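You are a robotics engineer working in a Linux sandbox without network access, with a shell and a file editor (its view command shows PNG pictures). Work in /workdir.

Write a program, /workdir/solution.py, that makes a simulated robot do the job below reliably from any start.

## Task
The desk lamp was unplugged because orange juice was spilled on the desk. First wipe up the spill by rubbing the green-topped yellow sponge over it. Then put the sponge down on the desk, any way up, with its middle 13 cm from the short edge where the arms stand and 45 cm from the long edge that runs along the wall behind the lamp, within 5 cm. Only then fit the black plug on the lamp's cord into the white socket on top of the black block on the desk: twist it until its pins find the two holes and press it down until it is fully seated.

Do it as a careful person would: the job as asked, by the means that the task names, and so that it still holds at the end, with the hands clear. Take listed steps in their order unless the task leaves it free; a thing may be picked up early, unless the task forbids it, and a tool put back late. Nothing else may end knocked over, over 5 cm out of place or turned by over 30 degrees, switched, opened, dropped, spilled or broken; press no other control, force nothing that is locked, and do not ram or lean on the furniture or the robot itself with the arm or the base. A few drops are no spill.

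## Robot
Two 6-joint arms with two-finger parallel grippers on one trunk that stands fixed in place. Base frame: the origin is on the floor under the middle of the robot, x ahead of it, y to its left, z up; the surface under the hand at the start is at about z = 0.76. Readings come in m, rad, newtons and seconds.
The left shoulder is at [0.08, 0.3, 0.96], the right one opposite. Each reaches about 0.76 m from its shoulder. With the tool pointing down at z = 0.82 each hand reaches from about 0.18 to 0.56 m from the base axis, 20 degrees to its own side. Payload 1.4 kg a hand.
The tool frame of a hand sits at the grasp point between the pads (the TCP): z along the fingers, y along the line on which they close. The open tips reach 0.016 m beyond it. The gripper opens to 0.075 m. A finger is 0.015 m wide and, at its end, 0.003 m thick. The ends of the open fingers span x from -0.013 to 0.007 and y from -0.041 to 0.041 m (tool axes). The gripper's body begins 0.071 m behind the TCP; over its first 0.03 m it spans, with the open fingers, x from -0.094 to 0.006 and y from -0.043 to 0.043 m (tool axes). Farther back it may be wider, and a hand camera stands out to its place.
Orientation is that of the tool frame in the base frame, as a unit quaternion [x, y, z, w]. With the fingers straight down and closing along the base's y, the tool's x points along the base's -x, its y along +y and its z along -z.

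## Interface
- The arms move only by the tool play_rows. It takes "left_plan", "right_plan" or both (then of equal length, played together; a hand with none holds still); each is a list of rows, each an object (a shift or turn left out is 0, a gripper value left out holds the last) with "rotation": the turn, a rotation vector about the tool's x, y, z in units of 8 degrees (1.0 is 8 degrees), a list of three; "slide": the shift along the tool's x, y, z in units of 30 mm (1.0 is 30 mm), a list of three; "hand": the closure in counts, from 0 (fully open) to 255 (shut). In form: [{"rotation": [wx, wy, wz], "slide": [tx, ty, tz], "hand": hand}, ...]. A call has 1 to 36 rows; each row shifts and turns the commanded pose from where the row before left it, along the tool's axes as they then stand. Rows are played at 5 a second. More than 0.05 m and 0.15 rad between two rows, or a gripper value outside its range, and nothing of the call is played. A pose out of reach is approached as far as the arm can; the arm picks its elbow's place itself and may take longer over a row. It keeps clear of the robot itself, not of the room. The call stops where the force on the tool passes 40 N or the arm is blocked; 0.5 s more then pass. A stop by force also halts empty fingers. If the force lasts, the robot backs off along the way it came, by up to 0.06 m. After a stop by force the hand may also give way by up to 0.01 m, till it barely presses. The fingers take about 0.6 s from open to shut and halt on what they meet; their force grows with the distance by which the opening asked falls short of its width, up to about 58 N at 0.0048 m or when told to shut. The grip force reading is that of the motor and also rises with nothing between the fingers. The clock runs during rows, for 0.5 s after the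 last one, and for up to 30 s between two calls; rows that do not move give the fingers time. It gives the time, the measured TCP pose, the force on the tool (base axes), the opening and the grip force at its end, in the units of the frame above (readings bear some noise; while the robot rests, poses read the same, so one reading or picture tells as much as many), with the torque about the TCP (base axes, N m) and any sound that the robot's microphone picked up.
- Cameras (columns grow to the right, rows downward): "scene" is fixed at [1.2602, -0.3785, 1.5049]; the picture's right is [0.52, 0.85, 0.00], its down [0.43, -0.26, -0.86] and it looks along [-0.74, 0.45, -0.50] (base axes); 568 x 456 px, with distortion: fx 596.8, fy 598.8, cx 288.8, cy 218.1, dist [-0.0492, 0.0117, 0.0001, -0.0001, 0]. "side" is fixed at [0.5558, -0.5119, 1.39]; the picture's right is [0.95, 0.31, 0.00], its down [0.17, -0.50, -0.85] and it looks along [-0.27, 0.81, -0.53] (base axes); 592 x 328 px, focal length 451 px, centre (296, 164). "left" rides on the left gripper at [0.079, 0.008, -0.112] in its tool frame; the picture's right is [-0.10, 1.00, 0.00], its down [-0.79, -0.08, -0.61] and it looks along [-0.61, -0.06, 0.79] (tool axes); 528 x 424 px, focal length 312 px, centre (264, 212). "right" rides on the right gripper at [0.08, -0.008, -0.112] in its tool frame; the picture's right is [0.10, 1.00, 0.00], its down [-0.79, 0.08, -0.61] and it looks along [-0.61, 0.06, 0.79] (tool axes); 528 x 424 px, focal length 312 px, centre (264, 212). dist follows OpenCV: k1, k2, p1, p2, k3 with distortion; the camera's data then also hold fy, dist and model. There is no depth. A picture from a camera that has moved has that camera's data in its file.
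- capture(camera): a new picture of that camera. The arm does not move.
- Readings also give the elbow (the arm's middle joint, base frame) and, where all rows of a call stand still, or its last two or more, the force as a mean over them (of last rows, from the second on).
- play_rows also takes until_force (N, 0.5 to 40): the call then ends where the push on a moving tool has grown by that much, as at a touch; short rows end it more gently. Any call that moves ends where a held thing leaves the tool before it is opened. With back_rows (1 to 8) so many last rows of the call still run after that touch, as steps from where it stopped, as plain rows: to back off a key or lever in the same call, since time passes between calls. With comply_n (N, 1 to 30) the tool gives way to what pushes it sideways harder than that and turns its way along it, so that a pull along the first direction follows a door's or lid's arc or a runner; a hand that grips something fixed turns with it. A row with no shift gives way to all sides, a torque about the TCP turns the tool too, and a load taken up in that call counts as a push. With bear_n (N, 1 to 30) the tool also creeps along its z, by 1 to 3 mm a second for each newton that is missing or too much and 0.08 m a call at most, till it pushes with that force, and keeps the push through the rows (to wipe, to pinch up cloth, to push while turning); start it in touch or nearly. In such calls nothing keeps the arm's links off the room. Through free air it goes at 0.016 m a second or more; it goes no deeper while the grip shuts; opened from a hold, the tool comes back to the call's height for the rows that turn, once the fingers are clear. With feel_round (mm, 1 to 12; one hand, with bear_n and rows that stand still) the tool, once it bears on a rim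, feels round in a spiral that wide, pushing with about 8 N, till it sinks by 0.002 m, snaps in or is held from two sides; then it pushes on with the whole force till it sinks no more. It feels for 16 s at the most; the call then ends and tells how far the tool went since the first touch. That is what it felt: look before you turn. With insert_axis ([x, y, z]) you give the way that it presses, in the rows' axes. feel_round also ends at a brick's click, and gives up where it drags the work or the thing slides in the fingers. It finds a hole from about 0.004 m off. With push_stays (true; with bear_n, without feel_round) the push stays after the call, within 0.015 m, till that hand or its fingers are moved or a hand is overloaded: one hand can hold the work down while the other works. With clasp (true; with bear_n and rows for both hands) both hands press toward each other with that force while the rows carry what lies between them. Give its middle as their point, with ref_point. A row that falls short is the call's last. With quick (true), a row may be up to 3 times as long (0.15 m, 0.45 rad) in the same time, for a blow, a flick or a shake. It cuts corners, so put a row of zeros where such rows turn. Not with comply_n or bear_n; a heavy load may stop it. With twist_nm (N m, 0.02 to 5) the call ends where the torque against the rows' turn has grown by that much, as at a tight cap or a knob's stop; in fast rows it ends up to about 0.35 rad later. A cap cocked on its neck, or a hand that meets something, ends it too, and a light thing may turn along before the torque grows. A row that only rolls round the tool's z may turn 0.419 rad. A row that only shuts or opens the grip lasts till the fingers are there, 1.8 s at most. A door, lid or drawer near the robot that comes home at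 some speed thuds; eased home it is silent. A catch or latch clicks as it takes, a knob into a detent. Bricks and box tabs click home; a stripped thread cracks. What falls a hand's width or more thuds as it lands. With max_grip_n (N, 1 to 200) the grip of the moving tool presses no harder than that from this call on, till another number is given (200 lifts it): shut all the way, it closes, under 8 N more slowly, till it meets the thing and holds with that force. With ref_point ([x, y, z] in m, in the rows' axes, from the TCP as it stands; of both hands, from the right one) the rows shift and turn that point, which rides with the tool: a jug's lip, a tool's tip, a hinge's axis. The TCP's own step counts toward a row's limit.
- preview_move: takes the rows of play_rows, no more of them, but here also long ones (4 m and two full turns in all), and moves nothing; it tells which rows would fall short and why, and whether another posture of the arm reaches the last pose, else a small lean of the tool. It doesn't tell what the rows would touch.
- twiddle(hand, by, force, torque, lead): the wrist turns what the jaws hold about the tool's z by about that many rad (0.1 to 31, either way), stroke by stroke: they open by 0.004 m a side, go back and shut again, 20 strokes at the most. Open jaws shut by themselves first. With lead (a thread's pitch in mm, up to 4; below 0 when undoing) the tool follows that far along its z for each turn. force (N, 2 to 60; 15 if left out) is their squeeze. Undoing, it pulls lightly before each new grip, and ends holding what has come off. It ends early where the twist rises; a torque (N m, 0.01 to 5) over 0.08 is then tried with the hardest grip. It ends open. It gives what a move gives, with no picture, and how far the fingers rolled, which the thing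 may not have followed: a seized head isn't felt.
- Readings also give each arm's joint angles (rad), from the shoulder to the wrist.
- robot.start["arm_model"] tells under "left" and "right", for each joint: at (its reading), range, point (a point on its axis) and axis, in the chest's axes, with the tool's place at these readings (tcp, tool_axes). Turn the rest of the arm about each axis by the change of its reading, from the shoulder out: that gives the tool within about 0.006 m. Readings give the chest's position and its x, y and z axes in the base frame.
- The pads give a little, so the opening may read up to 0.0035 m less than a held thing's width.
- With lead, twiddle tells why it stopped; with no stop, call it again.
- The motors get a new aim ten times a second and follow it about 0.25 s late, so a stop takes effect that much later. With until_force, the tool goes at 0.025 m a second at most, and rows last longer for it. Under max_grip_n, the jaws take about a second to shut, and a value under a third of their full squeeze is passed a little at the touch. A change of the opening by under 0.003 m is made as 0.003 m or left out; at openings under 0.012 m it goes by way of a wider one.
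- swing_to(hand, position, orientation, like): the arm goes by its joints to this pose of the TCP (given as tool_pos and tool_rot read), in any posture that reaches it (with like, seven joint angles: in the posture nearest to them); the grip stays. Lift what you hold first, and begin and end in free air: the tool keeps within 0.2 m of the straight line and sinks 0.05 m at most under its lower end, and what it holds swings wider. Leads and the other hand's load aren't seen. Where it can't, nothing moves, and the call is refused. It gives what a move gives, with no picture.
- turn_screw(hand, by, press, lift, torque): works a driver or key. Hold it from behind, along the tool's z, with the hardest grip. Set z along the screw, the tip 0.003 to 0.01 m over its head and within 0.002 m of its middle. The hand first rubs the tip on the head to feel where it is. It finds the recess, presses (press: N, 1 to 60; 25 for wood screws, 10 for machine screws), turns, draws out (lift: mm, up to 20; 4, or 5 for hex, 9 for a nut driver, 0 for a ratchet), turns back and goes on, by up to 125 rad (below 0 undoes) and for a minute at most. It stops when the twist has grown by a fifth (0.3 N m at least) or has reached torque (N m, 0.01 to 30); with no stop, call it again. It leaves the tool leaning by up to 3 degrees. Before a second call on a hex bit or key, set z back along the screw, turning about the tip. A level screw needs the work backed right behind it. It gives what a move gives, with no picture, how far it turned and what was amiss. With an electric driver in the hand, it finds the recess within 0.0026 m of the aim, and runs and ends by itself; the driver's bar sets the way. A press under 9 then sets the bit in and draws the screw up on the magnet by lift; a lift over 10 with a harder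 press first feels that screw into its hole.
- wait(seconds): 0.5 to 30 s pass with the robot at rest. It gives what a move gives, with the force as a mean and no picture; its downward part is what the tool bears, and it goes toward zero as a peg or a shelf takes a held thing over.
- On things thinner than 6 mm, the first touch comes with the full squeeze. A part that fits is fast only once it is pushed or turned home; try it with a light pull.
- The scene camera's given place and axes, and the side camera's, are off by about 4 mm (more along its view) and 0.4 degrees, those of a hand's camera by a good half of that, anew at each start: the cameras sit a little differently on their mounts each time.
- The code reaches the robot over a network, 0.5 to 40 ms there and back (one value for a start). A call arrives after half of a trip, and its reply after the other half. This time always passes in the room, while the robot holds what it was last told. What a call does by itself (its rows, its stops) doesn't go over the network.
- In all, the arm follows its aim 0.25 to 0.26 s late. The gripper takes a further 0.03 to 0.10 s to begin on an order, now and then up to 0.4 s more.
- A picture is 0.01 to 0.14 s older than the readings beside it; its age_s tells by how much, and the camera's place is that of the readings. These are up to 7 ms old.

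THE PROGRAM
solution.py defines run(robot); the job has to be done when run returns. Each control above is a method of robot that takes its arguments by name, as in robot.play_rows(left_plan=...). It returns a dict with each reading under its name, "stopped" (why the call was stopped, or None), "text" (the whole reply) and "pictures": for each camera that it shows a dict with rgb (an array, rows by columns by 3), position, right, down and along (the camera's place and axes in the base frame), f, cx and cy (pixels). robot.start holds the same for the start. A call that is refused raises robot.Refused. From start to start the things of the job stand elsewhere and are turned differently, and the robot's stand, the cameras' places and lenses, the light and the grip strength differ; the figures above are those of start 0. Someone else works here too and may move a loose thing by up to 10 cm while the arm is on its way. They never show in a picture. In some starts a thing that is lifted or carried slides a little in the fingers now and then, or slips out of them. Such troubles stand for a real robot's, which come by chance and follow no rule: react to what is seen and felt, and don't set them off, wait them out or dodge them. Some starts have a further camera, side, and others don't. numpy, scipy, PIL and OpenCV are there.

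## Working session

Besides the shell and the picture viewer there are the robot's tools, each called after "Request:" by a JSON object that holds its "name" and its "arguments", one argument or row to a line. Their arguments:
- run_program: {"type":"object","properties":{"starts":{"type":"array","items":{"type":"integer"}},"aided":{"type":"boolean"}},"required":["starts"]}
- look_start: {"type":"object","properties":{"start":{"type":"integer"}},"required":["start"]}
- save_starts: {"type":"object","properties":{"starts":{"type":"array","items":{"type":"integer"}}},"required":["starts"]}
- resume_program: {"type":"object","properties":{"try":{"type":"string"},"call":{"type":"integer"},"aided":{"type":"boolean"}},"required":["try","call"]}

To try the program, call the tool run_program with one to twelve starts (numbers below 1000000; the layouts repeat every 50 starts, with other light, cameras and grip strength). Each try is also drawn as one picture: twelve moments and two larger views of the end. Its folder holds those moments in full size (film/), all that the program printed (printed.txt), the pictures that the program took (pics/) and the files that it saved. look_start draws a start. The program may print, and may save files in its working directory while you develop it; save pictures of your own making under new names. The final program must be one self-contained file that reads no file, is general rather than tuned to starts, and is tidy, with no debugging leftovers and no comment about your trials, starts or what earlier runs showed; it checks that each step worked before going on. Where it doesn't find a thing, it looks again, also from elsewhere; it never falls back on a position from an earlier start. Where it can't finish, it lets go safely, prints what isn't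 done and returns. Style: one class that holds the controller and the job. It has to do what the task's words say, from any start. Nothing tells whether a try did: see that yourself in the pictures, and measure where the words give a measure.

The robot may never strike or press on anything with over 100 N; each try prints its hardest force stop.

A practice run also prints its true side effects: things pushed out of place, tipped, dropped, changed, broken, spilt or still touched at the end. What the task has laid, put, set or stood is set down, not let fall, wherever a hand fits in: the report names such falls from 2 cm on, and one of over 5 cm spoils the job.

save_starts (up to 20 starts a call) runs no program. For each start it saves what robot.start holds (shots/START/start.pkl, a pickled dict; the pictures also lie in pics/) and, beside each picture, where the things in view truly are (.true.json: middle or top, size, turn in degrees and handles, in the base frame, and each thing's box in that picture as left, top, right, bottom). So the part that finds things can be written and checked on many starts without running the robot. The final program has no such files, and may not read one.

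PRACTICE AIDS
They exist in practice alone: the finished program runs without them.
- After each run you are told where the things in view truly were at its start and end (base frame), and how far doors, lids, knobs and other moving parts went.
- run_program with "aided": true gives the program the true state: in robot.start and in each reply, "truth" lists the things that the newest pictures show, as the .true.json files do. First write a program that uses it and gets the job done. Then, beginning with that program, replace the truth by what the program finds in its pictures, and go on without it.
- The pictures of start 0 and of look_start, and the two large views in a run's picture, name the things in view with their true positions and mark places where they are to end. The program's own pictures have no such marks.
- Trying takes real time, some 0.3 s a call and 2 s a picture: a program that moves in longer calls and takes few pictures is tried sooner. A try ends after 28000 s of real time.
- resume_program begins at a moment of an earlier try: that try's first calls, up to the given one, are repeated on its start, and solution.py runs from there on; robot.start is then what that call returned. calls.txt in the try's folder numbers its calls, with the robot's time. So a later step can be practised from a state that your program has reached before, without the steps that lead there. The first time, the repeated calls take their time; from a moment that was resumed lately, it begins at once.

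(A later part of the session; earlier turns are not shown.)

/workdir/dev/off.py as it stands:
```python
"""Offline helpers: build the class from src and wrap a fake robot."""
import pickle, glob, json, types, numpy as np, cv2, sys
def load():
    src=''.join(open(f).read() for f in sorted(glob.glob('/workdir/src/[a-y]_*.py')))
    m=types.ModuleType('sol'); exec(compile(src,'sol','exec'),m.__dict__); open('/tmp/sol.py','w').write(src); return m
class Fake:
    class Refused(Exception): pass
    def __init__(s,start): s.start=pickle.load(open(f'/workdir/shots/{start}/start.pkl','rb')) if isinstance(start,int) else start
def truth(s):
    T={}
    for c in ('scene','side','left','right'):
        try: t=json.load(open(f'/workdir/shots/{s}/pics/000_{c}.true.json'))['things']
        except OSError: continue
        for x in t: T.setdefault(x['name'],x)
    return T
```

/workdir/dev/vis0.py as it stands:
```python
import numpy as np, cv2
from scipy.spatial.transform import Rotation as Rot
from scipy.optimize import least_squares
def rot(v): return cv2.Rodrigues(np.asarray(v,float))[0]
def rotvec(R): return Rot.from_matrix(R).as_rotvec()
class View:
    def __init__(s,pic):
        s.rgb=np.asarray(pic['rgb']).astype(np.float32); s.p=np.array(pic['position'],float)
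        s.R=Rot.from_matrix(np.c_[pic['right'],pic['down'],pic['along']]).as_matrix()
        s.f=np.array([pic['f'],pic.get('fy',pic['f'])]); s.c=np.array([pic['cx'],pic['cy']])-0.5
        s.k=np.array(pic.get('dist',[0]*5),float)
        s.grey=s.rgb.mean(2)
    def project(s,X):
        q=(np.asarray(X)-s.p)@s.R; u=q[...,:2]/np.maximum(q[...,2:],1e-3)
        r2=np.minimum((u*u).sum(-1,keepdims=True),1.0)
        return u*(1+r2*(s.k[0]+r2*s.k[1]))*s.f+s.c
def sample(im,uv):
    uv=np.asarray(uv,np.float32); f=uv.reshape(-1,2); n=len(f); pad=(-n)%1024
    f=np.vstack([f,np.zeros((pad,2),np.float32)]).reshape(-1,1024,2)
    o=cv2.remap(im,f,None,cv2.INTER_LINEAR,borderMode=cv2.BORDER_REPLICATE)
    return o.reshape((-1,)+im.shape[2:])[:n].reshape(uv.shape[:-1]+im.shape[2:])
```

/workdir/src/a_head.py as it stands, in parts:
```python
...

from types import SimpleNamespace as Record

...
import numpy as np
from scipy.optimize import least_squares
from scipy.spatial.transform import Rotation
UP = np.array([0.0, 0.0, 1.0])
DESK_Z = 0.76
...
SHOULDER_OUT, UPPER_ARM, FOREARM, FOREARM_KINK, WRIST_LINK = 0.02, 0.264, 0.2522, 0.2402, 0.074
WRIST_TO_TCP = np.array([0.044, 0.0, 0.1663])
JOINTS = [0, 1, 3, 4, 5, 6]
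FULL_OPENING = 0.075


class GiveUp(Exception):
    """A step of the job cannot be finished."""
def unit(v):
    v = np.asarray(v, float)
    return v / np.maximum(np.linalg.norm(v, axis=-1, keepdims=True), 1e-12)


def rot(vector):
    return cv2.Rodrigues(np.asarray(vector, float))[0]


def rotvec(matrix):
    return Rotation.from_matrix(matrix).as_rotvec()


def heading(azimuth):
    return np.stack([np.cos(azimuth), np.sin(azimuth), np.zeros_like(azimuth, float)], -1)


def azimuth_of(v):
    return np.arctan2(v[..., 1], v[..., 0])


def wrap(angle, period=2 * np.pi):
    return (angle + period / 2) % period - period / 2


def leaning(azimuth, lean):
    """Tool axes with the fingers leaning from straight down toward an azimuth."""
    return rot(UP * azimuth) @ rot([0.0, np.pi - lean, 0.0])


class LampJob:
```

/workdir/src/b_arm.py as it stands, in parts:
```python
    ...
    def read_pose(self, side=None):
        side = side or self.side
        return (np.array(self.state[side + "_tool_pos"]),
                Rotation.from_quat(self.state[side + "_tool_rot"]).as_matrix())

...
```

View /tmp/m.png

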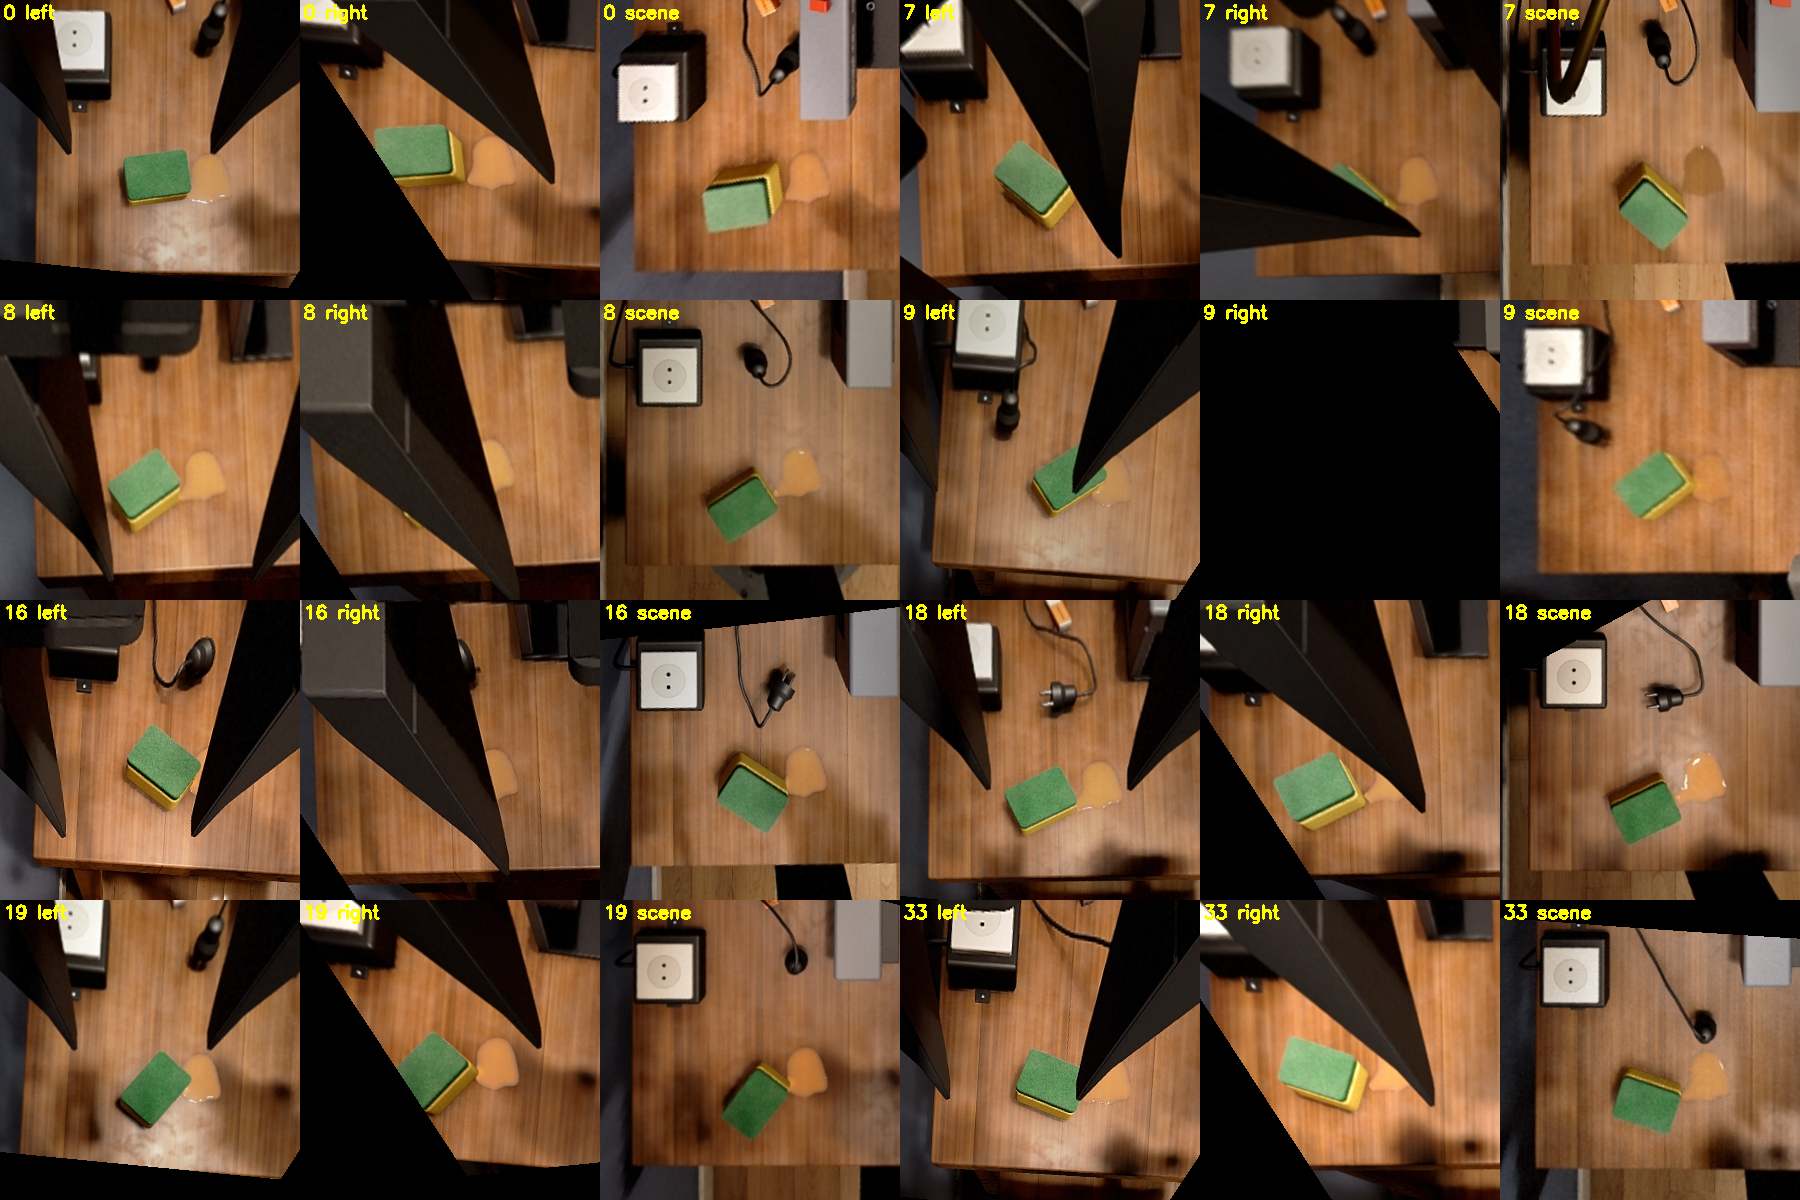

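```bash
cd /workdir && cat > /tmp/fm.py <<'E'
import sys; sys.path.insert(0,'dev')
from vis0 import *
import pickle
F=np.array([[0.006,0,0.016],[-0.004,0,0.016],[0.006,0.003,0.016],[-0.004,0.003,0.016],[-0.094,0,-0.071],[-0.094,0.012,-0.071],[0.006,0,-0.071],[0.006,0.023,-0.04],[0.006,0.027,-0.062]])
B=np.array([[x,y,z] for x in (-0.094,0.006) for y in (-0.043,0.043) for z in (-0.071,-0.1)])
ims=[]
def draw(pic,w):
    im=(255*(np.asarray(pic['rgb'])[...,::-1]/255.)**0.5).astype(np.uint8); im=cv2.resize(im,None,fx=1.7,fy=1.7)
    v=View(dict(pic,position=[0.079,0.008,-0.112],right=[-0.1,1,0],down=[-0.79,-0.08,-0.61],along=[-0.61,-0.06,0.79]))
    for P in (F+[0,w/2,0],(F+[0,w/2,0])*[1,-1,1],B):
        uv=(v.project(P)*1.7).astype(np.int32); cv2.polylines(im,[cv2.convexHull(uv)],True,(0,255,0))
        for u in uv: cv2.circle(im,tuple(map(int,u)),3,(0,0,255),-1)
    ims.append(im)
draw(pickle.load(open('shots/18/start.pkl','rb'))['pictures']['left'],0.075)
L=pickle.load(open('runs/014_start5/log.pkl','rb')); draw(L[4][1]['pictures']['left'],0.0353)
cv2.imwrite('/tmp/m.png',np.hstack(ims))
E
python3 /tmp/fm.py
```

```text
(no output)
```

View /tmp/m.png

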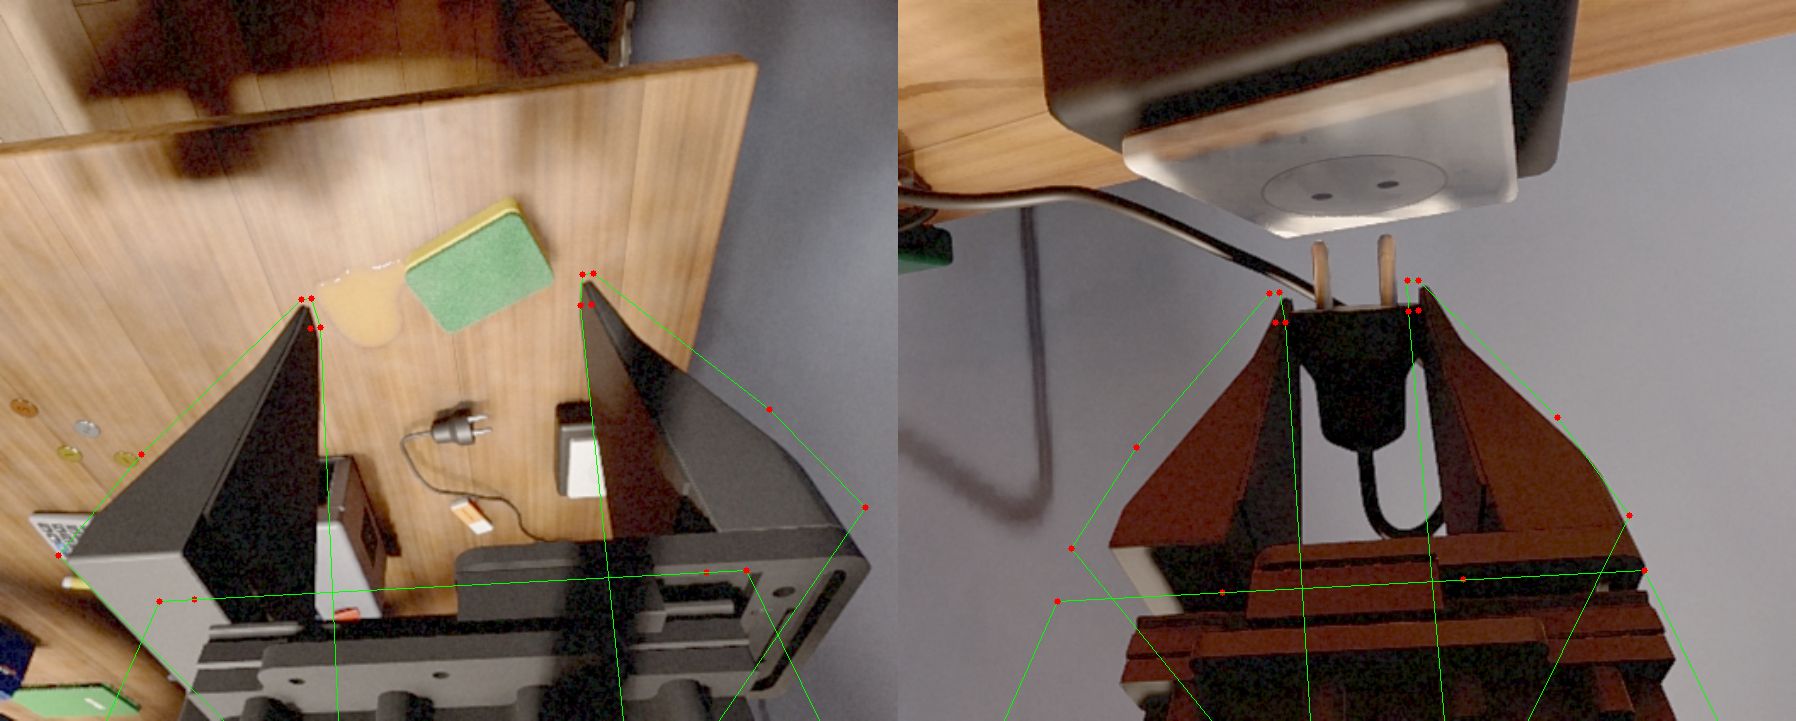

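```bash
cd /workdir && python3 - <<'E'
s=open('src/a_head.py').read()
s=s[:s.index("class LampJob:")].rstrip()+"\n"
s=s.replace('''FULL_OPENING = 0.075
''','''JOINT_STIFFNESS = np.array([80.0, 80.0, 80.0, 10.0, 10.0, 10.0])

# The hand, in tool axes: the corners of a finger, with y counted outward from its pad.
FULL_OPENING = 0.075
FINGER = np.array([[0.006, 0.0, 0.016], [-0.004, 0.0, 0.016], [0.006, 0.003, 0.016], [-0.004, 0.003, 0.016],
                   [-0.094, 0.0, -0.071], [-0.094, 0.012, -0.071], [0.006, 0.0, -0.071],
                   [0.006, 0.023, -0.04], [0.006, 0.027, -0.062]])

# The things of the job, as made.
SPONGE_SIZE = np.array([0.09, 0.06, 0.031])
SOCKET_Z, PLATE_HALF, BLOCK_HALF, SOCKET_RING = DESK_Z + 0.045, 0.042, 0.053, 0.025
PIN_OFFSET, PIN_LENGTH, PIN_RADIUS = 0.0095, 0.019, 0.0023
''')
open('src/a_head.py','w').write(s)
b=open('src/b_arm.py').read()
open('src/m_arm.py','w').write("\n\nclass LampJob:\n"+b)
E
rm src/b_arm.py
cat > src/b_view.py <<'E'


# -------------------------------------------------------------------- pictures

def make_view(picture):
    rgb = np.asarray(picture["rgb"], np.float32)
    axes = Rotation.from_matrix(np.c_[picture["right"], picture["down"], picture["along"]]).as_matrix()
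    return Record(rgb=rgb, p=np.array(picture["position"], float), axes=axes,
                  focal=np.array([picture["f"], picture.get("fy", picture["f"])]),
                  centre=np.array([picture["cx"], picture["cy"]]) - 0.5,
                  lens=picture.get("dist", (0.0, 0.0)), clear=np.ones(rgb.shape[:2], np.float32))


def project(view, points):
    local = (np.asarray(points) - view.p) @ view.axes
    flat = local[..., :2] / np.maximum(local[..., 2:], 1e-3)
    square = np.minimum((flat * flat).sum(-1, keepdims=True), 1.0)
    return flat * (1 + square * (view.lens[0] + square * view.lens[1])) * view.focal + view.centre


def ray(view, pixels):
    flat = (np.asarray(pixels, float) - view.centre) / view.focal
    return unit(np.concatenate([flat, np.ones_like(flat[..., :1])], -1)) @ view.axes.T


def on_plane(view, pixels, z):
    way = ray(view, pixels)
    return view.p + way * (z - view.p[2]) / np.minimum(way[..., 2:], -1e-3)


def sample(image, pixels):
    """The image's values at these places; zero outside it."""
    flat = np.clip(pixels, -1e4, 1e4).astype(np.float32).reshape(-1, 2)
    padded = np.vstack([flat, np.zeros((-len(flat) % 512, 2), np.float32)]).reshape(-1, 512, 2)
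    values = cv2.remap(image, padded, None, cv2.INTER_LINEAR)
    return values.reshape((-1,) + image.shape[2:])[:len(flat)].reshape(pixels.shape[:-1] + image.shape[2:])


def level_grid(middle, half, cell, azimuth=0.0):
    """A level square of points; its rows run along the azimuth."""
    steps = np.arange(-round(half / cell), round(half / cell) + 1) * cell
    return (np.asarray(middle) + steps[:, None, None] * heading(azimuth)
            + steps[None, :, None] * heading(azimuth + np.pi / 2))


def seen_at(view, points):
    """The colours that a view shows at these points, and where it shows them at all."""
    pixels = project(view, points)
    return sample(view.rgb, pixels), sample(view.clear, pixels) > 0.99


def blur(image, sigma):
    return cv2.GaussianBlur(np.asarray(image, np.float32), (0, 0), sigma)


def ramp(x, low, high):
    return np.clip((x - low) / (high - low), 0.0, 1.0).astype(np.float32)


def ring_kernel(inner, outer):
    steps = np.arange(-int(outer), int(outer) + 1)
    radius = np.hypot(steps[:, None], steps[None, :])
    kernel = ((radius >= inner) & (radius <= outer)).astype(np.float32)
    return kernel / kernel.sum()


def mean_within(total, weight, inner, outer, prior):
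    """Weighted means over a ring round each cell; they tend to a prior where little was seen."""
    kernel = ring_kernel(inner, outer)
    return (cv2.filter2D(total, -1, kernel) + 0.15 * prior) / (cv2.filter2D(weight, -1, kernel) + 0.15)


def peaks(score, count, apart):
    """The cells of the highest separate peaks, best first."""
    score, found = score.astype(np.float32), []
    for _ in range(count):
        cell = np.unravel_index(score.argmax(), score.shape)
        found.append((cell, float(score[cell])))
        cv2.circle(score, (int(cell[1]), int(cell[0])), apart, -9.0, -1)
    return found


def greenness(rgb):
    return ramp((rgb[..., 1] + 4) / (np.maximum(rgb[..., 0], rgb[..., 2]) + 6), 1.02, 1.14)


def yellowness(rgb):
    return ramp((rgb[..., 1] + 3) / (rgb[..., 0] + 6), 0.7, 0.78) * ramp((rgb[..., 1] + 3) / (rgb[..., 2] + 6), 1.7, 2.1)


def whiteness(rgb):
    return ramp(rgb.min(-1) / (rgb.max(-1) + 4), 0.62, 0.75) * ramp(rgb.mean(-1), 90, 150)


def gather(views, points, measure):
    """The sum of a measure of colour over the views, and how many of them show each point."""
    total, weight = np.zeros((2,) + points.shape[:-1], np.float32)
    for view in views:
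        rgb, seen = seen_at(view, points)
        total += measure(rgb) * seen
        weight += seen
    return total, weight


def sponge_candidates(views):
    """Where a green top of the sponge's size may be, best first."""
    cell = 0.004
    points = level_grid([0.55, 0.0, DESK_Z + SPONGE_SIZE[2]], 0.6, cell)
    green, weight = gather(views, points, greenness)
    yellow, _ = gather(views, points, yellowness)
    score = (mean_within(green, weight, 0, 0.03 / cell, 0) - mean_within(green, weight, 0.055 / cell, 0.075 / cell, 0.3)
             + np.minimum(3 * mean_within(yellow, weight, 0.025 / cell, 0.06 / cell, 0), 0.3))
    return [(points[at], value) for at, value in peaks(score, 3, 15)]


def socket_candidates(views):
    """Where a white plate with a dark border may be, best first."""
    cell = 0.004
    points = level_grid([0.55, 0.0, SOCKET_Z], 0.6, cell)
    white, weight = gather(views, points, whiteness)
    dark, _ = gather(views, points, lambda rgb: ramp(rgb.max(-1), 90, 50))
    score = (mean_within(white, weight, 0, 0.036 / cell, 0) - mean_within(white, weight, 0.06 / cell, 0.08 / cell, 0.2)
             + np.minimum(mean_within(dark, weight, 0.048 / cell, 0.06 / cell, 0), 0.3))
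    return [(points[at], value) for at, value in peaks(score, 4, 15)]


def finger_corners(opening):
    corners = FINGER + [0.0, opening / 2, 0.0]
    return corners, corners * [1, -1, 1]


def mask_hand(view, tool, opening, margin):
    """Mark the part of a hand camera's picture that the hand itself covers."""
    covered = np.zeros(view.rgb.shape[:2], np.uint8)
    rail = np.array([[x, y, z] for x in (-0.094, 0.006) for y in (-0.07, 0.07) for z in (-0.06, -0.09)])
    for corners in finger_corners(opening) + (rail,):
        outline = cv2.convexHull(np.rint(project(view, tool[0] + corners @ tool[1].T)).astype(np.int32))
        cv2.fillConvexPoly(covered, outline, 1)
    view.clear = 1.0 - cv2.dilate(covered, np.ones((2 * margin + 1,) * 2, np.uint8)).astype(np.float32)
E
cat > /tmp/t1.py <<'E'
import sys; sys.path.insert(0,'/workdir/dev')
from off import *
S=load()
for s in range(50):
    d=S.LampJob(Fake(s)); T=truth(s); V=[]
    for c,pic in d.robot.start['pictures'].items():
        v=S.make_view(pic); V.append(v)
        if c in('left','right'): S.mask_hand(v,d.read_pose(c),0.075,10)
    o=''
    for VV in (V,[v for v,c in zip(V,d.robot.start['pictures']) if c!='side']):
      for f,n in ((S.sponge_candidates,'sponge'),(S.socket_candidates,'desk socket')):
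        C=f(VV); e=[np.linalg.norm(c[0][:2]-T[n]['centre'][:2]) for c in C]; k=int(np.argmin(e))
        o+=' | #%d %2.0fmm %.2f/%.2f'%(k,e[k]*1e3,C[k][1],C[1 if k==0 else 0][1])
    print(s,o)
E
python3 /tmp/t1.py
```

```text
0  | #0  2mm 1.01/0.60 | #0 16mm 1.07/0.92 | #0  2mm 0.98/0.62 | #0 16mm 1.00/0.92
1  | #0  1mm 1.22/0.56 | #0  6mm 1.21/0.86 | #0  3mm 1.20/0.25 | #0  4mm 1.20/0.92
2  | #0  3mm 1.14/0.63 | #0  8mm 1.15/0.83 | #0  3mm 1.10/0.25 | #0  7mm 1.09/1.06
3  | #0  6mm 1.06/0.55 | #0 13mm 1.20/0.79 | #0  3mm 1.07/0.24 | #0 13mm 1.18/0.91
4  | #0  6mm 1.14/0.57 | #0  6mm 1.20/0.73 | #0 10mm 1.04/0.39 | #0  9mm 1.14/0.69
5  | #0  6mm 1.00/0.72 | #0  6mm 1.16/0.83 | #0  6mm 0.92/0.24 | #0 10mm 1.10/0.90
6  | #0  9mm 1.11/0.28 | #0  8mm 1.14/0.70 | #0 13mm 1.14/0.25 | #0 20mm 1.14/0.86
7  | #0  7mm 1.21/0.59 | #0  8mm 1.03/0.75 | #0  8mm 1.16/0.59 | #0  9mm 0.80/0.77
8  | #0  1mm 1.19/0.68 | #0  3mm 1.19/0.76 | #0  5mm 1.14/0.28 | #0 10mm 1.13/0.79
9  | #0  6mm 1.14/0.54 | #0  6mm 1.18/0.99 | #0 10mm 1.17/0.58 | #0 13mm 1.19/0.97
10  | #0  2mm 1.06/0.52 | #0  4mm 1.12/0.67 | #0  4mm 1.01/0.37 | #0  8mm 1.02/0.94
11  | #0  5mm 1.19/0.56 | #0  4mm 1.21/0.83 | #0 11mm 1.09/0.26 | #0  4mm 1.13/0.74
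12  | #0  4mm 1.06/0.57 | #0 11mm 1.21/0.72 | #0  7mm 1.03/0.30 | #0  9mm 1.20/0.73
13  | #0  6mm 1.18/0.55 | #0  4mm 1.16/0.84 | #0  6mm 1.17/0.22 | #0  8mm 1.14/0.90
14  | #0  5mm 1.03/0.53 | #0  6mm 1.17/0.72 | #0  5mm 0.90/0.39 | #0  9mm 1.16/0.85
15  | #0  7mm 1.14/0.27 | #0  4mm 1.15/0.75 | #0  8mm 1.14/0.24 | #0 13mm 1.10/0.71
16  | #0  5mm 1.18/0.52 | #0  4mm 1.19/0.55 | #0  5mm 1.12/0.25 | #0  0mm 1.13/0.79
17  | #0  3mm 1.19/0.56 | #0  7mm 1.13/0.70 | #0  7mm 1.19/0.56 | #0 15mm 1.06/0.77
18  | #0  4mm 1.16/0.54 | #0  6mm 1.18/0.67 | #0 14mm 1.18/0.27 | #0 12mm 1.13/0.93
19  | #0  8mm 1.12/0.32 | #0  9mm 1.08/0.81 | #0 13mm 1.11/0.33 | #0 12mm 1.00/0.83
20  | #0  3mm 1.23/0.55 | #0  8mm 1.21/0.69 | #0  7mm 1.19/0.22 | #0 10mm 1.14/0.84
21  | #0 10mm 0.77/0.59 | #0  8mm 0.90/0.70 | #0 18mm 0.77/0.32 | #1 20mm 0.81/0.85
22  | #0 11mm 1.17/0.60 | #0  6mm 1.20/0.83 | #0 11mm 1.12/0.25 | #0  6mm 1.13/0.84
23  | #0 11mm 1.21/0.62 | #0  9mm 1.21/0.72 | #0  6mm 1.22/0.24 | #0  4mm 1.14/0.89
24  | #0  4mm 1.02/0.69 | #0  6mm 0.97/0.82 | #0  6mm 0.94/0.26 | #0  0mm 1.05/0.73
25  | #0  7mm 1.16/0.59 | #0  4mm 1.18/0.77 | #0  9mm 1.07/0.21 | #0  6mm 1.16/0.99
26  | #0  7mm 1.13/0.50 | #0 13mm 1.19/0.78 | #0  7mm 1.06/0.45 | #0 14mm 1.11/0.73
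27  | #0  8mm 1.12/0.64 | #0  9mm 1.10/0.74 | #0 13mm 1.11/0.36 | #0 14mm 1.00/0.87
28  | #0  4mm 1.21/0.62 | #0  6mm 1.20/0.86 | #0  4mm 1.15/0.26 | #0  8mm 1.13/0.73
29  | #0  8mm 1.15/0.61 | #0  3mm 1.14/0.87 | #0 11mm 1.06/0.64 | #0  6mm 1.08/0.89
30  | #0  7mm 1.13/0.54 | #0  4mm 1.19/0.74 | #0  4mm 1.11/0.25 | #0  4mm 1.13/1.01
31  | #0  1mm 1.15/0.28 | #0  0mm 1.21/0.73 | #0  4mm 1.11/0.24 | #0  4mm 1.14/0.82
32  | #0  2mm 1.03/0.51 | #0  8mm 1.21/0.72 | #0  6mm 1.03/0.31 | #0  9mm 1.18/0.87
33  | #0  3mm 1.20/0.53 | #0  4mm 1.21/0.73 | #0  3mm 1.17/0.24 | #0  8mm 1.16/0.81
34  | #0  5mm 0.97/0.50 | #0  8mm 1.06/0.65 | #0 10mm 0.96/0.25 | #0 13mm 0.99/0.85
35  | #0  3mm 1.03/0.59 | #0  7mm 1.16/0.89 | #0  3mm 0.93/0.59 | #0  7mm 1.10/0.97
36  | #0 13mm 1.13/0.57 | #0 11mm 1.21/0.75 | #0 11mm 1.06/0.26 | #0 14mm 1.18/0.70
37  | #0  5mm 1.22/0.49 | #0  6mm 1.19/0.74 | #0  5mm 1.19/0.27 | #0  6mm 1.13/0.78
38  | #0  8mm 1.08/0.28 | #0  9mm 0.99/0.68 | #0 11mm 1.07/0.25 | #0 11mm 1.08/1.07
39  | #0 13mm 1.15/0.51 | #0 12mm 1.21/0.71 | #0 10mm 1.16/0.25 | #0  8mm 1.18/0.76
40  | #0  6mm 0.95/0.50 | #0  6mm 1.19/0.83 | #0  3mm 0.79/0.26 | #0  6mm 1.15/0.96
41  | #0 12mm 1.20/0.58 | #0  4mm 1.19/0.74 | #0  6mm 1.17/0.22 | #0  4mm 1.13/0.93
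42  | #0  2mm 0.99/0.28 | #0  7mm 1.08/0.70 | #0  2mm 0.91/0.26 | #0  7mm 1.00/0.94
43  | #0  1mm 1.20/0.55 | #0  0mm 1.20/0.75 | #0  6mm 1.17/0.25 | #0  6mm 1.13/0.83
44  | #0  4mm 1.11/0.51 | #0  4mm 1.21/0.63 | #0  4mm 1.01/0.25 | #0  4mm 1.19/0.81
45  | #0 14mm 1.13/0.56 | #0  6mm 1.18/0.70 | #0  4mm 0.96/0.25 | #0  6mm 1.12/0.75
46  | #0  6mm 1.23/0.31 | #0  0mm 1.18/0.65 | #0  6mm 1.21/0.29 | #0  0mm 1.15/0.67
47  | #0  9mm 0.92/0.28 | #0  8mm 0.95/0.69 | #0 11mm 0.82/0.24 | #0  8mm 0.86/0.76
48  | #0 10mm 1.09/0.54 | #0  8mm 1.19/0.67 | #0  6mm 1.02/0.25 | #0 16mm 1.19/0.71
49  | #0  7mm 1.16/0.61 | #0 11mm 1.22/0.73 | #0  6mm 1.17/0.61 | #0 10mm 1.19/0.88
```

```bash
cd /workdir && cat > src/c_socket.py <<'E'


# ---------------------------------------------------------------------- socket

def find_holes(view, guess, span):
    """The socket's two holes near a guessed middle, as pixels, or None."""
    cell = 0.0005
    points = level_grid(guess, span + 0.03, cell)
    rgb, seen = seen_at(view, points)
    grey = blur(rgb.mean(-1), 1.0)
    plate = cv2.morphologyEx(grey, cv2.MORPH_CLOSE, (ring_kernel(0, 11) > 0).astype(np.uint8))
    spots = blur((plate - grey) / (plate + 10) * seen, 2.5)
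    border = cv2.erode(grey, (ring_kernel(11, 13) > 0).astype(np.uint8))
    spots *= (border > 0.55 * plate) & (plate > 25)
    found = [(np.array(at), value) for at, value in peaks(spots, 8, 14) if value > 0.12]
    best = None
    for (a, first), (b, second) in combinations(found, 2):
        apart = np.linalg.norm(a - b) * cell / (2 * PIN_OFFSET)
        row, column = (a + b) // 2
        paleness = rgb[row, column].min() / (rgb[row, column].max() + 4)
        off = np.linalg.norm(points[row, column] - guess)
        if abs(apart - 1) < 0.17 and paleness > 0.5 and off < span and (best is None or min(first, second) > best[0]):
            best = min(first, second), a, b
    if best is None:
        return None
    holes = []
    for row, column in best[1:]:
        window = np.s_[max(row - 10, 0):row + 11, max(column - 10, 0):column + 11]
        depth = 1 - grey[window] / plate[window]
        weight = np.maximum(depth - 0.4 * depth.max(), 0)
        holes.append((points[window] * weight[..., None]).sum((0, 1)) / weight.sum())
    return project(view, np.array(holes))


def find_ring(view, holes):
    """Pixels on the thin ring round the socket's holes, or None."""
    middle = on_plane(view, holes, SOCKET_Z).mean(0)
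    angles = np.linspace(0, 2 * np.pi, 72, endpoint=False)
    radii = SOCKET_RING + np.arange(-30, 31) * 0.0002
    around = angles[:, None] + np.linspace(-0.04, 0.04, 5)
    rgb, seen = seen_at(view, middle + radii[:, None, None] * heading(around)[:, None])
    level = np.log(rgb.mean((2, 3)) + 8)
    valley = (gaussian_filter1d(level, 6, axis=1) - gaussian_filter1d(level, 1.5, axis=1)) * seen.all(2)
    valley = np.clip(valley, -0.03, 0.03) + 0.05 * np.clip(valley, -0.2, 0.2)
    waves = np.c_[np.ones(72), np.cos(2 * angles), np.sin(2 * angles)]
    shapes = np.array(list(product(range(-12, 13, 2), range(-8, 9, 2), range(-8, 9, 2)))) @ waves.T + 30
    expected = shapes[valley[np.arange(72), np.rint(shapes).astype(int)].sum(1).argmax()]
    near = np.where(abs(np.arange(61) - expected[:, None]) < 5, valley, -1.0)
    at = np.clip(near.argmax(1), 1, 59)
    before, deepest, after = (valley[np.arange(72), at + k] for k in (-1, 0, 1))
    good = (deepest > 0.006) & (deepest >= np.maximum(before, after))
    if good.sum() < 36:
        return None
    radius = radii[at] + 0.0001 * (before - after) / np.minimum(before - 2 * deepest + after, -1e-9)
    return project(view, (middle + radius[:, None] * heading(angles))[good])


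def socket_misfit(view, marks, middle, azimuth):
    """By how many pixels the holes and the ring miss a socket at this place."""
    holes = project(view, middle + np.outer([-1, 1], heading(azimuth) * PIN_OFFSET))
    if (holes[1] - holes[0]) @ (marks.holes[1] - marks.holes[0]) < 0:
        holes = holes[::-1]
    outward = unit(on_plane(view, marks.ring, SOCKET_Z) - middle)
    rim = middle + outward * SOCKET_RING
    pixels = project(view, rim)
    along = unit(project(view, rim + 1e-4 * np.cross(UP, outward)) - pixels)
    off = marks.ring - pixels
    return (holes - marks.holes).ravel(), off[:, 0] * along[:, 1] - off[:, 1] * along[:, 0]


def find_fingertip(views, pixel):
    """The apex of a finger near a pixel, in pictures that differ only in the background."""
    left, top = np.rint(pixel).astype(int) - 24
    patch = np.max([view.rgb[top:top + 49, left:left + 49] for view in views], 0)
    level = cv2.resize(blur(patch[..., 0] - 0.6 * patch[..., 2], 0.6), None, fx=4, fy=4, interpolation=cv2.INTER_CUBIC)
    finger = level < (np.percentile(level, 3) + np.median(level)) / 2
    _, labels = cv2.connectedComponents(finger.astype(np.uint8))
    roots = labels[-1][finger[-1]]
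    if len(roots) == 0:
        return None
    rows, columns = np.nonzero(labels == np.bincount(roots).argmax())
    if not 16 < rows.min() < 170:
        return None
    return np.array([columns[rows < rows.min() + 8].mean(), rows.min()]) / 4 - 0.375 + [left, top]
E
cat > src/m_arm.py <<'E'


class LampJob:
    """The controller of the two arms, and the job that it does with them."""

    def __init__(self, robot):
        self.robot = robot
        self.state = robot.start
        self.side = "left"
        self.aim = {side: self.read_pose(side) for side in SIDES}
        self.first_views = {name: make_view(picture) for name, picture in robot.start["pictures"].items()}
        self.mount = {}
        for side in SIDES:
            (p, axes), view = self.aim[side], self.first_views[side]
            self.mount[side] = axes.T @ (view.p - p), axes.T @ view.axes
            mask_hand(view, (p, axes), self.state[side + "_grip_width"], 12)
        self.joint_error = np.zeros(6)
        self.camera_error = np.zeros(6)
        self.views = []
        self.socket = None
        self.desk_azimuth = None

    # -------------------------------------------------------------- kinematics

    def shoulder(self, side=None):
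        point = self.robot.start["arm_model"][side or self.side]["point"][0]
        return np.array([point[0], point[1], 0.0]) + self.robot.start["chest position"]

    def radial(self, p):
        return azimuth_of(p - self.shoulder())

    def forward(self, q):
        """The tool's position and axes at these joint angles."""
        mirror = SIDES[self.side]
        angles = np.array([q[1], q[1] + q[2] - FOREARM_KINK, q[1] + q[2] + q[3]])
        links = np.array([UPPER_ARM, FOREARM, WRIST_LINK])
        swing = rot(UP * -mirror * q[0])
        axes = (swing @ rot([0, angles[2], 0]) @ rot([-mirror * (q[4] - np.pi / 2), 0, 0])
                @ rot(UP * -mirror * q[5]))
        wrist = swing @ [SHOULDER_OUT + links @ np.sin(angles), 0, links @ np.cos(angles)]
        return self.shoulder() + wrist + axes @ WRIST_TO_TCP, axes

    def inverse(self, p, axes):
        """Joint angles for tool poses, and how far (rad) they stay from the joints' limits."""
        mirror = SIDES[self.side]
        wrist = p - axes @ WRIST_TO_TCP - self.shoulder()
        swing = azimuth_of(wrist)
        out, across = heading(swing), heading(swing + np.pi / 2)
        x, z = axes[..., 0], axes[..., 2]
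        sideways = np.clip((z * across).sum(-1), -1, 1)
        link = unit(z - sideways[..., None] * across)
        pitch = np.arctan2((link * out).sum(-1), link[..., 2]) % (2 * np.pi)
        r = (wrist * out).sum(-1) - SHOULDER_OUT - WRIST_LINK * np.sin(pitch)
        h = wrist[..., 2] - WRIST_LINK * np.cos(pitch)
        cosine = (r * r + h * h - UPPER_ARM ** 2 - FOREARM ** 2) / (2 * UPPER_ARM * FOREARM)
        bend = np.arccos(np.clip(cosine, -1, 1))
        upper = np.arctan2(r, h) - np.arctan2(FOREARM * np.sin(bend), UPPER_ARM + FOREARM * np.cos(bend))
        unrolled = np.cross(across, link)
        roll = np.arctan2((np.cross(unrolled, x) * z).sum(-1), (unrolled * x).sum(-1))
        elbow = bend + FOREARM_KINK
        q = np.stack([-mirror * swing, upper, elbow, pitch - upper - elbow,
                      np.pi / 2 + mirror * np.arcsin(sideways), -mirror * roll], -1)
        limits = np.array(self.robot.start["arm_model"][self.side]["range"])[JOINTS]
        read = q - self.joint_error
        margin = np.minimum(read - limits[:, 0], limits[:, 1] - read).min(-1)
        return q, np.minimum(margin, np.where(cosine < 1, bend - 0.2, 0.8 - cosine))

    def margin(self, p, axes):
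        return self.inverse(p, axes)[1]

    def read_pose(self, side=None):
        side = side or self.side
        return (np.array(self.state[side + "_tool_pos"]),
                Rotation.from_quat(self.state[side + "_tool_rot"]).as_matrix())

    def read_joints(self):
        return np.array(self.state[self.side + "_joint angles"])[JOINTS]

    def displaced(self, p, axes, q, change):
        """Where a pose that belongs to the joint angles q gets to when they change."""
        p0, axes0 = self.forward(q)
        p1, axes1 = self.forward(q + change)
        turn = axes1 @ axes0.T
        return p1 + turn @ (p - p0), turn @ axes

    def pose(self):
        """The calibrated pose of the tool."""
        return self.displaced(*self.read_pose(), self.read_joints(), self.joint_error)

    def as_read(self, p, axes):
        """The pose that the readings show when the tool is truly at this one."""
        return self.displaced(p, axes, self.inverse(p, axes)[0], -self.joint_error)

    def opening(self):
        return self.state[self.side + "_grip_width"]

    def force(self):
        return np.array(self.state[self.side + "_wrist_force"])

    # ------------------------------------------------------------------ motion

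    def play(self, poses, opening=None, **options):
        """Lead the commanded pose through these poses; tell whether all rows ran."""
        for first in range(0, len(poses), 36):
            part = poses[first:first + 36]
            rows, (p, axes) = [], self.aim[self.side]
            for p1, axes1 in part:
                rows.append({"slide": (axes.T @ (p1 - p) / 0.03).tolist(),
                             "rotation": (rotvec(axes.T @ axes1) / np.radians(8)).tolist()})
                if opening is not None:
                    rows[-1]["hand"] = int(round(255 * (1 - opening / FULL_OPENING)))
                p, axes = p1, axes1
            self.state = self.robot.play_rows(**{self.side + "_plan": rows}, **options)
            self.aim[self.side] = part[-1]
            if self.state["stopped"] or "out of reach" in self.state["text"]:
                self.aim[self.side] = self.read_pose()
                return False
        return True

    @staticmethod
    def line(start, end, step=0.03, turn=0.12):
        """Poses along the straight way from one pose to another."""
        shift, twist = end[0] - start[0], rotvec(end[1] @ start[1].T)
        count = max(1, int(np.ceil(max(np.linalg.norm(shift) / step, np.linalg.norm(twist) / turn))))
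        return [(start[0] + shift * k / count, rot(twist * k / count) @ start[1]) for k in range(1, count + 1)]

    def way(self, start, end, step):
        """The straight way, or the way by the joints where that leaves the arm's reach."""
        poses = self.line(start, end, step)
        q, margin = self.inverse(*map(np.array, zip(start, *poses)))
        if margin.min() > min(margin[0], margin[-1], 0.1) - 0.05:
            return poses
        corners = [self.forward(angles) for angles in np.linspace(q[0], q[-1], len(poses) + 3)[1:-1]]
        corners = [start] + corners + [end]
        return [pose for a, b in zip(corners, corners[1:]) for pose in self.line(a, b, step)]

    def move(self, p, axes=None, within=None, step=0.03, **options):
        """Go to a pose; with a tolerance, aim off until the soft joints are there."""
        goal = self.as_read(np.asarray(p, float), self.pose()[1] if axes is None else axes)
        if not self.play(self.way(self.aim[self.side], goal, step), **options):
            return False
        return within is None or self.settle(goal, within)

    def settle(self, goal, within):
        for attempt in range(6):
            now, aim = self.read_pose(), self.aim[self.side]
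            miss, twist = goal[0] - now[0], rotvec(goal[1] @ now[1].T)
            if np.linalg.norm(miss) < within:
                break
            gain = 1.0 if attempt == 0 else 0.8
            lead = limited(aim[0] + gain * miss - goal[0], 0.025)
            if not self.play(self.line(aim, (goal[0] + lead, rot(gain * twist) @ aim[1]))):
                return False
        return True

    def grip(self, opening, **options):
        self.play([self.aim[self.side]] * 2, opening, **options)

    def rest(self, rows=2):
        return self.play([self.aim[self.side]] * rows)
E
cat > src/n_look.py <<'E'

    # ------------------------------------------------- looking and calibrating

    def place(self, view):
        """Put a hand camera's view where the calibration says that it was."""
        view.tool = p, axes = self.displaced(*view.read, view.joints, self.joint_error)
        shift, turn = self.mount[self.side]
        view.p = p + axes @ (shift + self.camera_error[:3])
        view.axes = axes @ rot(self.camera_error[3:]) @ turn

    def look(self):
        view = make_view(self.robot.capture(camera=self.side)["pictures"][self.side])
        shift, turn = self.mount[self.side]
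        axes = view.axes @ turn.T
        view.read, view.joints = (view.p - axes @ shift, axes), self.read_joints()
        view.opening, view.marks = self.opening(), None
        self.place(view)
        mask_hand(view, view.tool, view.opening, 10)
        self.views.append(view)
        return view

    def look_from(self, target, swing, lean, height):
        """Picture a place, as nearly as the arm can from the side and slant that are asked."""
        options = product((1.0, 0.75, 0.5, 0.25, 0.0), np.arange(0, 60, 5))
        for share, extra in sorted(options, key=lambda option: option[1] + 40 * (1 - option[0])):
            axes = leaning(self.radial(target) + np.radians(swing * share), np.radians(min(lean + extra, 60)))
            gaze, camera = axes @ GAZE, axes @ self.mount[self.side][0]
            p = target - gaze * (target[2] - height - camera[2]) / gaze[2] - camera
            if self.margin(p, axes) > 0.15 and self.wall_room(p, axes) > 0.02:
                break
        else:
            return None
        if not (self.move(p, axes, opening=FULL_OPENING) and self.rest(1)):
            raise GiveUp("the arm was stopped on its way to a look")
        return self.look()

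    def wall_room(self, p, axes):
        """How far the wrist stays from the wall."""
        if self.socket is None:
            return np.ones(np.shape(p)[:-1])
        return WALL_BEHIND_SOCKET - 0.05 - (p - axes @ WRIST_TO_TCP - self.socket) @ heading(self.desk_azimuth + np.pi / 2)

    def mark_socket(self, view, guess, span):
        holes = find_holes(view, guess, span)
        ring = None if holes is None else find_ring(view, holes)
        view.marks = None if ring is None else Record(holes=holes, ring=ring)
        return ring is not None

    def calibrate(self):
        """Fit the joints' and the camera's errors to all views of the socket and of the fingertips."""
        marked = [view for view in self.views if view.marks]
        spread = np.r_[np.radians([1, 1, 1, 3, 3, 3]), [0.003] * 3, np.radians([0.3] * 3)]
        wide = [view for view in self.views if view.opening > FULL_OPENING - 0.001]
        tips = [] if len(wide) < 3 else [
            (tip, find_fingertip(wide, project(wide[0], wide[0].tool[0] + wide[0].tool[1] @ tip))) for tip in FINGERTIPS]

        def misfit(x):
            self.joint_error, self.camera_error = np.split(x[:12] * spread, 2)
            parts = [x[:12], x[15:]]
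            for view, play in zip(marked, x[15:].reshape(-1, 3)):
                self.place(view)
                holes, ring = socket_misfit(view, view.marks, np.r_[x[12:14], SOCKET_Z] + 0.001 * play, x[14])
                parts += [holes / 0.3, ring / 1.0]
            p, axes = marked[0].tool
            parts += [(project(marked[0], p + axes @ tip) - pixel) / 1.0 for tip, pixel in tips if pixel is not None]
            return np.concatenate(parts)

        start = np.r_[np.r_[self.joint_error, self.camera_error] / spread, self.socket[:2], self.desk_azimuth,
                      np.zeros(3 * len(marked))]
        scale = np.r_[np.ones(12), 0.003, 0.003, 0.02, np.ones(3 * len(marked))]
        fit = least_squares(misfit, start, x_scale=scale, loss="soft_l1", f_scale=2.0, max_nfev=25)
        misfit(fit.x)
        self.socket, self.desk_azimuth = np.r_[fit.x[12:14], SOCKET_Z], fit.x[14]
        for view in self.views:
            self.place(view)
        return fit

    def find_socket(self, candidates):
        """Look at the likely places until one shows the socket, then at that from several sides."""
        for guess, swing in product(candidates, (0, 30)):
            view = self.look_from(guess, swing, 15, 0.94)
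            if view and self.mark_socket(view, guess, 0.06):
                break
        else:
            raise GiveUp("the socket was not found")
        holes = on_plane(view, view.marks.holes, SOCKET_Z)
        self.socket = holes.mean(0)
        self.desk_azimuth = self.radial(guess) + wrap(azimuth_of(holes[1] - holes[0]) - self.radial(guess), np.pi)
        self.calibrate()
        for swing, lean in ((-35, 30), (0, 45), (55, 40), (25, 15)):
            view = self.look_from(self.socket, swing, lean, 0.91)
            if view and self.mark_socket(view, self.socket, 0.03):
                self.calibrate()
        if sum(view.marks is not None for view in self.views) < 2:
            raise GiveUp("the socket could not be measured")

    def choose_arm(self, socket):
        """Take the arm that is nearer to the socket, and draw the other one back."""
        nearer, idle = sorted(SIDES, key=lambda side: np.linalg.norm(socket - self.shoulder(side)))
        self.side = idle
        self.move(self.shoulder() + [0.18, 0.0, 0.08], leaning(0.0, 0.0))
        self.side = nearer
E
python3 - <<'E'
s=open('/workdir/src/a_head.py').read()
s=s.replace("from types import","from itertools import combinations, product\nfrom types import").replace("from scipy.optimize","from scipy.ndimage import gaussian_filter1d\nfrom scipy.optimize")
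s=s.replace("JOINTS = [","SIDES = {\"left\": 1.0, \"right\": -1.0}\nJOINTS = [")
s=s.replace("\n# The things of the job","FINGERTIPS = np.array([[0.005, 0.0385, 0.0155], [0.005, -0.0385, 0.0155]])\nGAZE = np.array([-0.41, 0.0, 0.91])\n\n# The things of the job")
s=s.replace("PIN_OFFSET, PIN_LENGTH","WALL_BEHIND_SOCKET = 0.165\nPIN_OFFSET, PIN_LENGTH")
s=s.replace("def rot(vector)","def limited(v, length):\n    return v * min(1.0, length / max(np.linalg.norm(v), 1e-12))\n\n\ndef rot(vector)")
open('/workdir/src/a_head.py','w').write(s)
E
cat > dev/devtools.py <<'E'


import pickle, time
class Tap:
    """Records every reply, for offline replay."""
    def __init__(s,robot): s.robot=robot; s.start=robot.start; s.Refused=robot.Refused; s.log=[]; s.truth=robot.start.get('truth')
    def __getattr__(s,name):
        def call(**k):
            r=getattr(s.robot,name)(**k); s.log.append((name,k,r)); s.truth=r.get('truth') or s.truth; return r
        return call
class Dev(LampJob):
    def __init__(s,robot): super().__init__(Tap(robot))
    def show(s,tag='',what='lamp plug'):
        r=s.state; k=s.side; p,R=s.pose(); t=s.thing(what)
        print(tag,'t',r['time'],'p',np.round(p,4),'az %.0f lean %.0f'%(np.degrees(azimuth_of(R[:,1]))-90,np.degrees(np.arccos(-R[2,2]))),'F',r[k+'_wrist_force'],'w',r[k+'_grip_width'],r[k+'_grip_force'],(r['stopped'] or '')[:90],
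              [l for l in r['text'].split('\n') if not l.startswith(('left_','right','time','chest','stop','left j'))] or '', t and (t['centre'],t.get('yaw'),t.get('tilt')))
    def thing(s,n):
        for t in s.robot.truth or []:
            if t['name']==n: return t
    def save(s): pickle.dump((s.robot.start,s.robot.log),open('log.pkl','wb'))
    def mv(s,tag,*a,**k): r=s.move(*a,**k); s.show(tag); return r
E
cat > dev/e10.py <<'E'
def run(robot):
    d=Dev(robot)
    try:
        V=list(d.first_views.values()); sp=sponge_candidates(V)[0][0]
        C=[c for c,_ in socket_candidates(V) if np.linalg.norm(c-sp)<0.45]
        d.choose_arm(C[0]); d.find_socket(C)
        print([v.marks and len(v.marks.ring) for v in d.views],np.round(d.socket,4),round(np.degrees(d.desk_azimuth),1),np.round(np.degrees(d.joint_error),1),np.round(d.camera_error[:3]*1e3,1))
        pl=np.array(d.thing('lamp plug')['centre']) if d.thing('lamp plug') else d.socket-[0,0.12,0.02]
        for sw,ln,h in ((0,10,0.93),(-40,25,0.91),(40,25,0.91),(25,50,0.89),(-25,50,0.89)): d.look_from(pl,sw,ln,h)
        for sw,ln,h in ((0,0,0.99),(-40,10,0.96),(30,10,0.96)): d.look_from(sp-[0,0.04,0.03],sw,ln,h)
    finally: d.save()
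E
cat > dev/build.sh <<'E'
#!/bin/bash
cd /workdir; cat src/[a-y]_*.py dev/devtools.py dev/$1.py > solution.py; python3 -m py_compile solution.py
E
bash dev/build.sh e10
```

```text
(no output)
```

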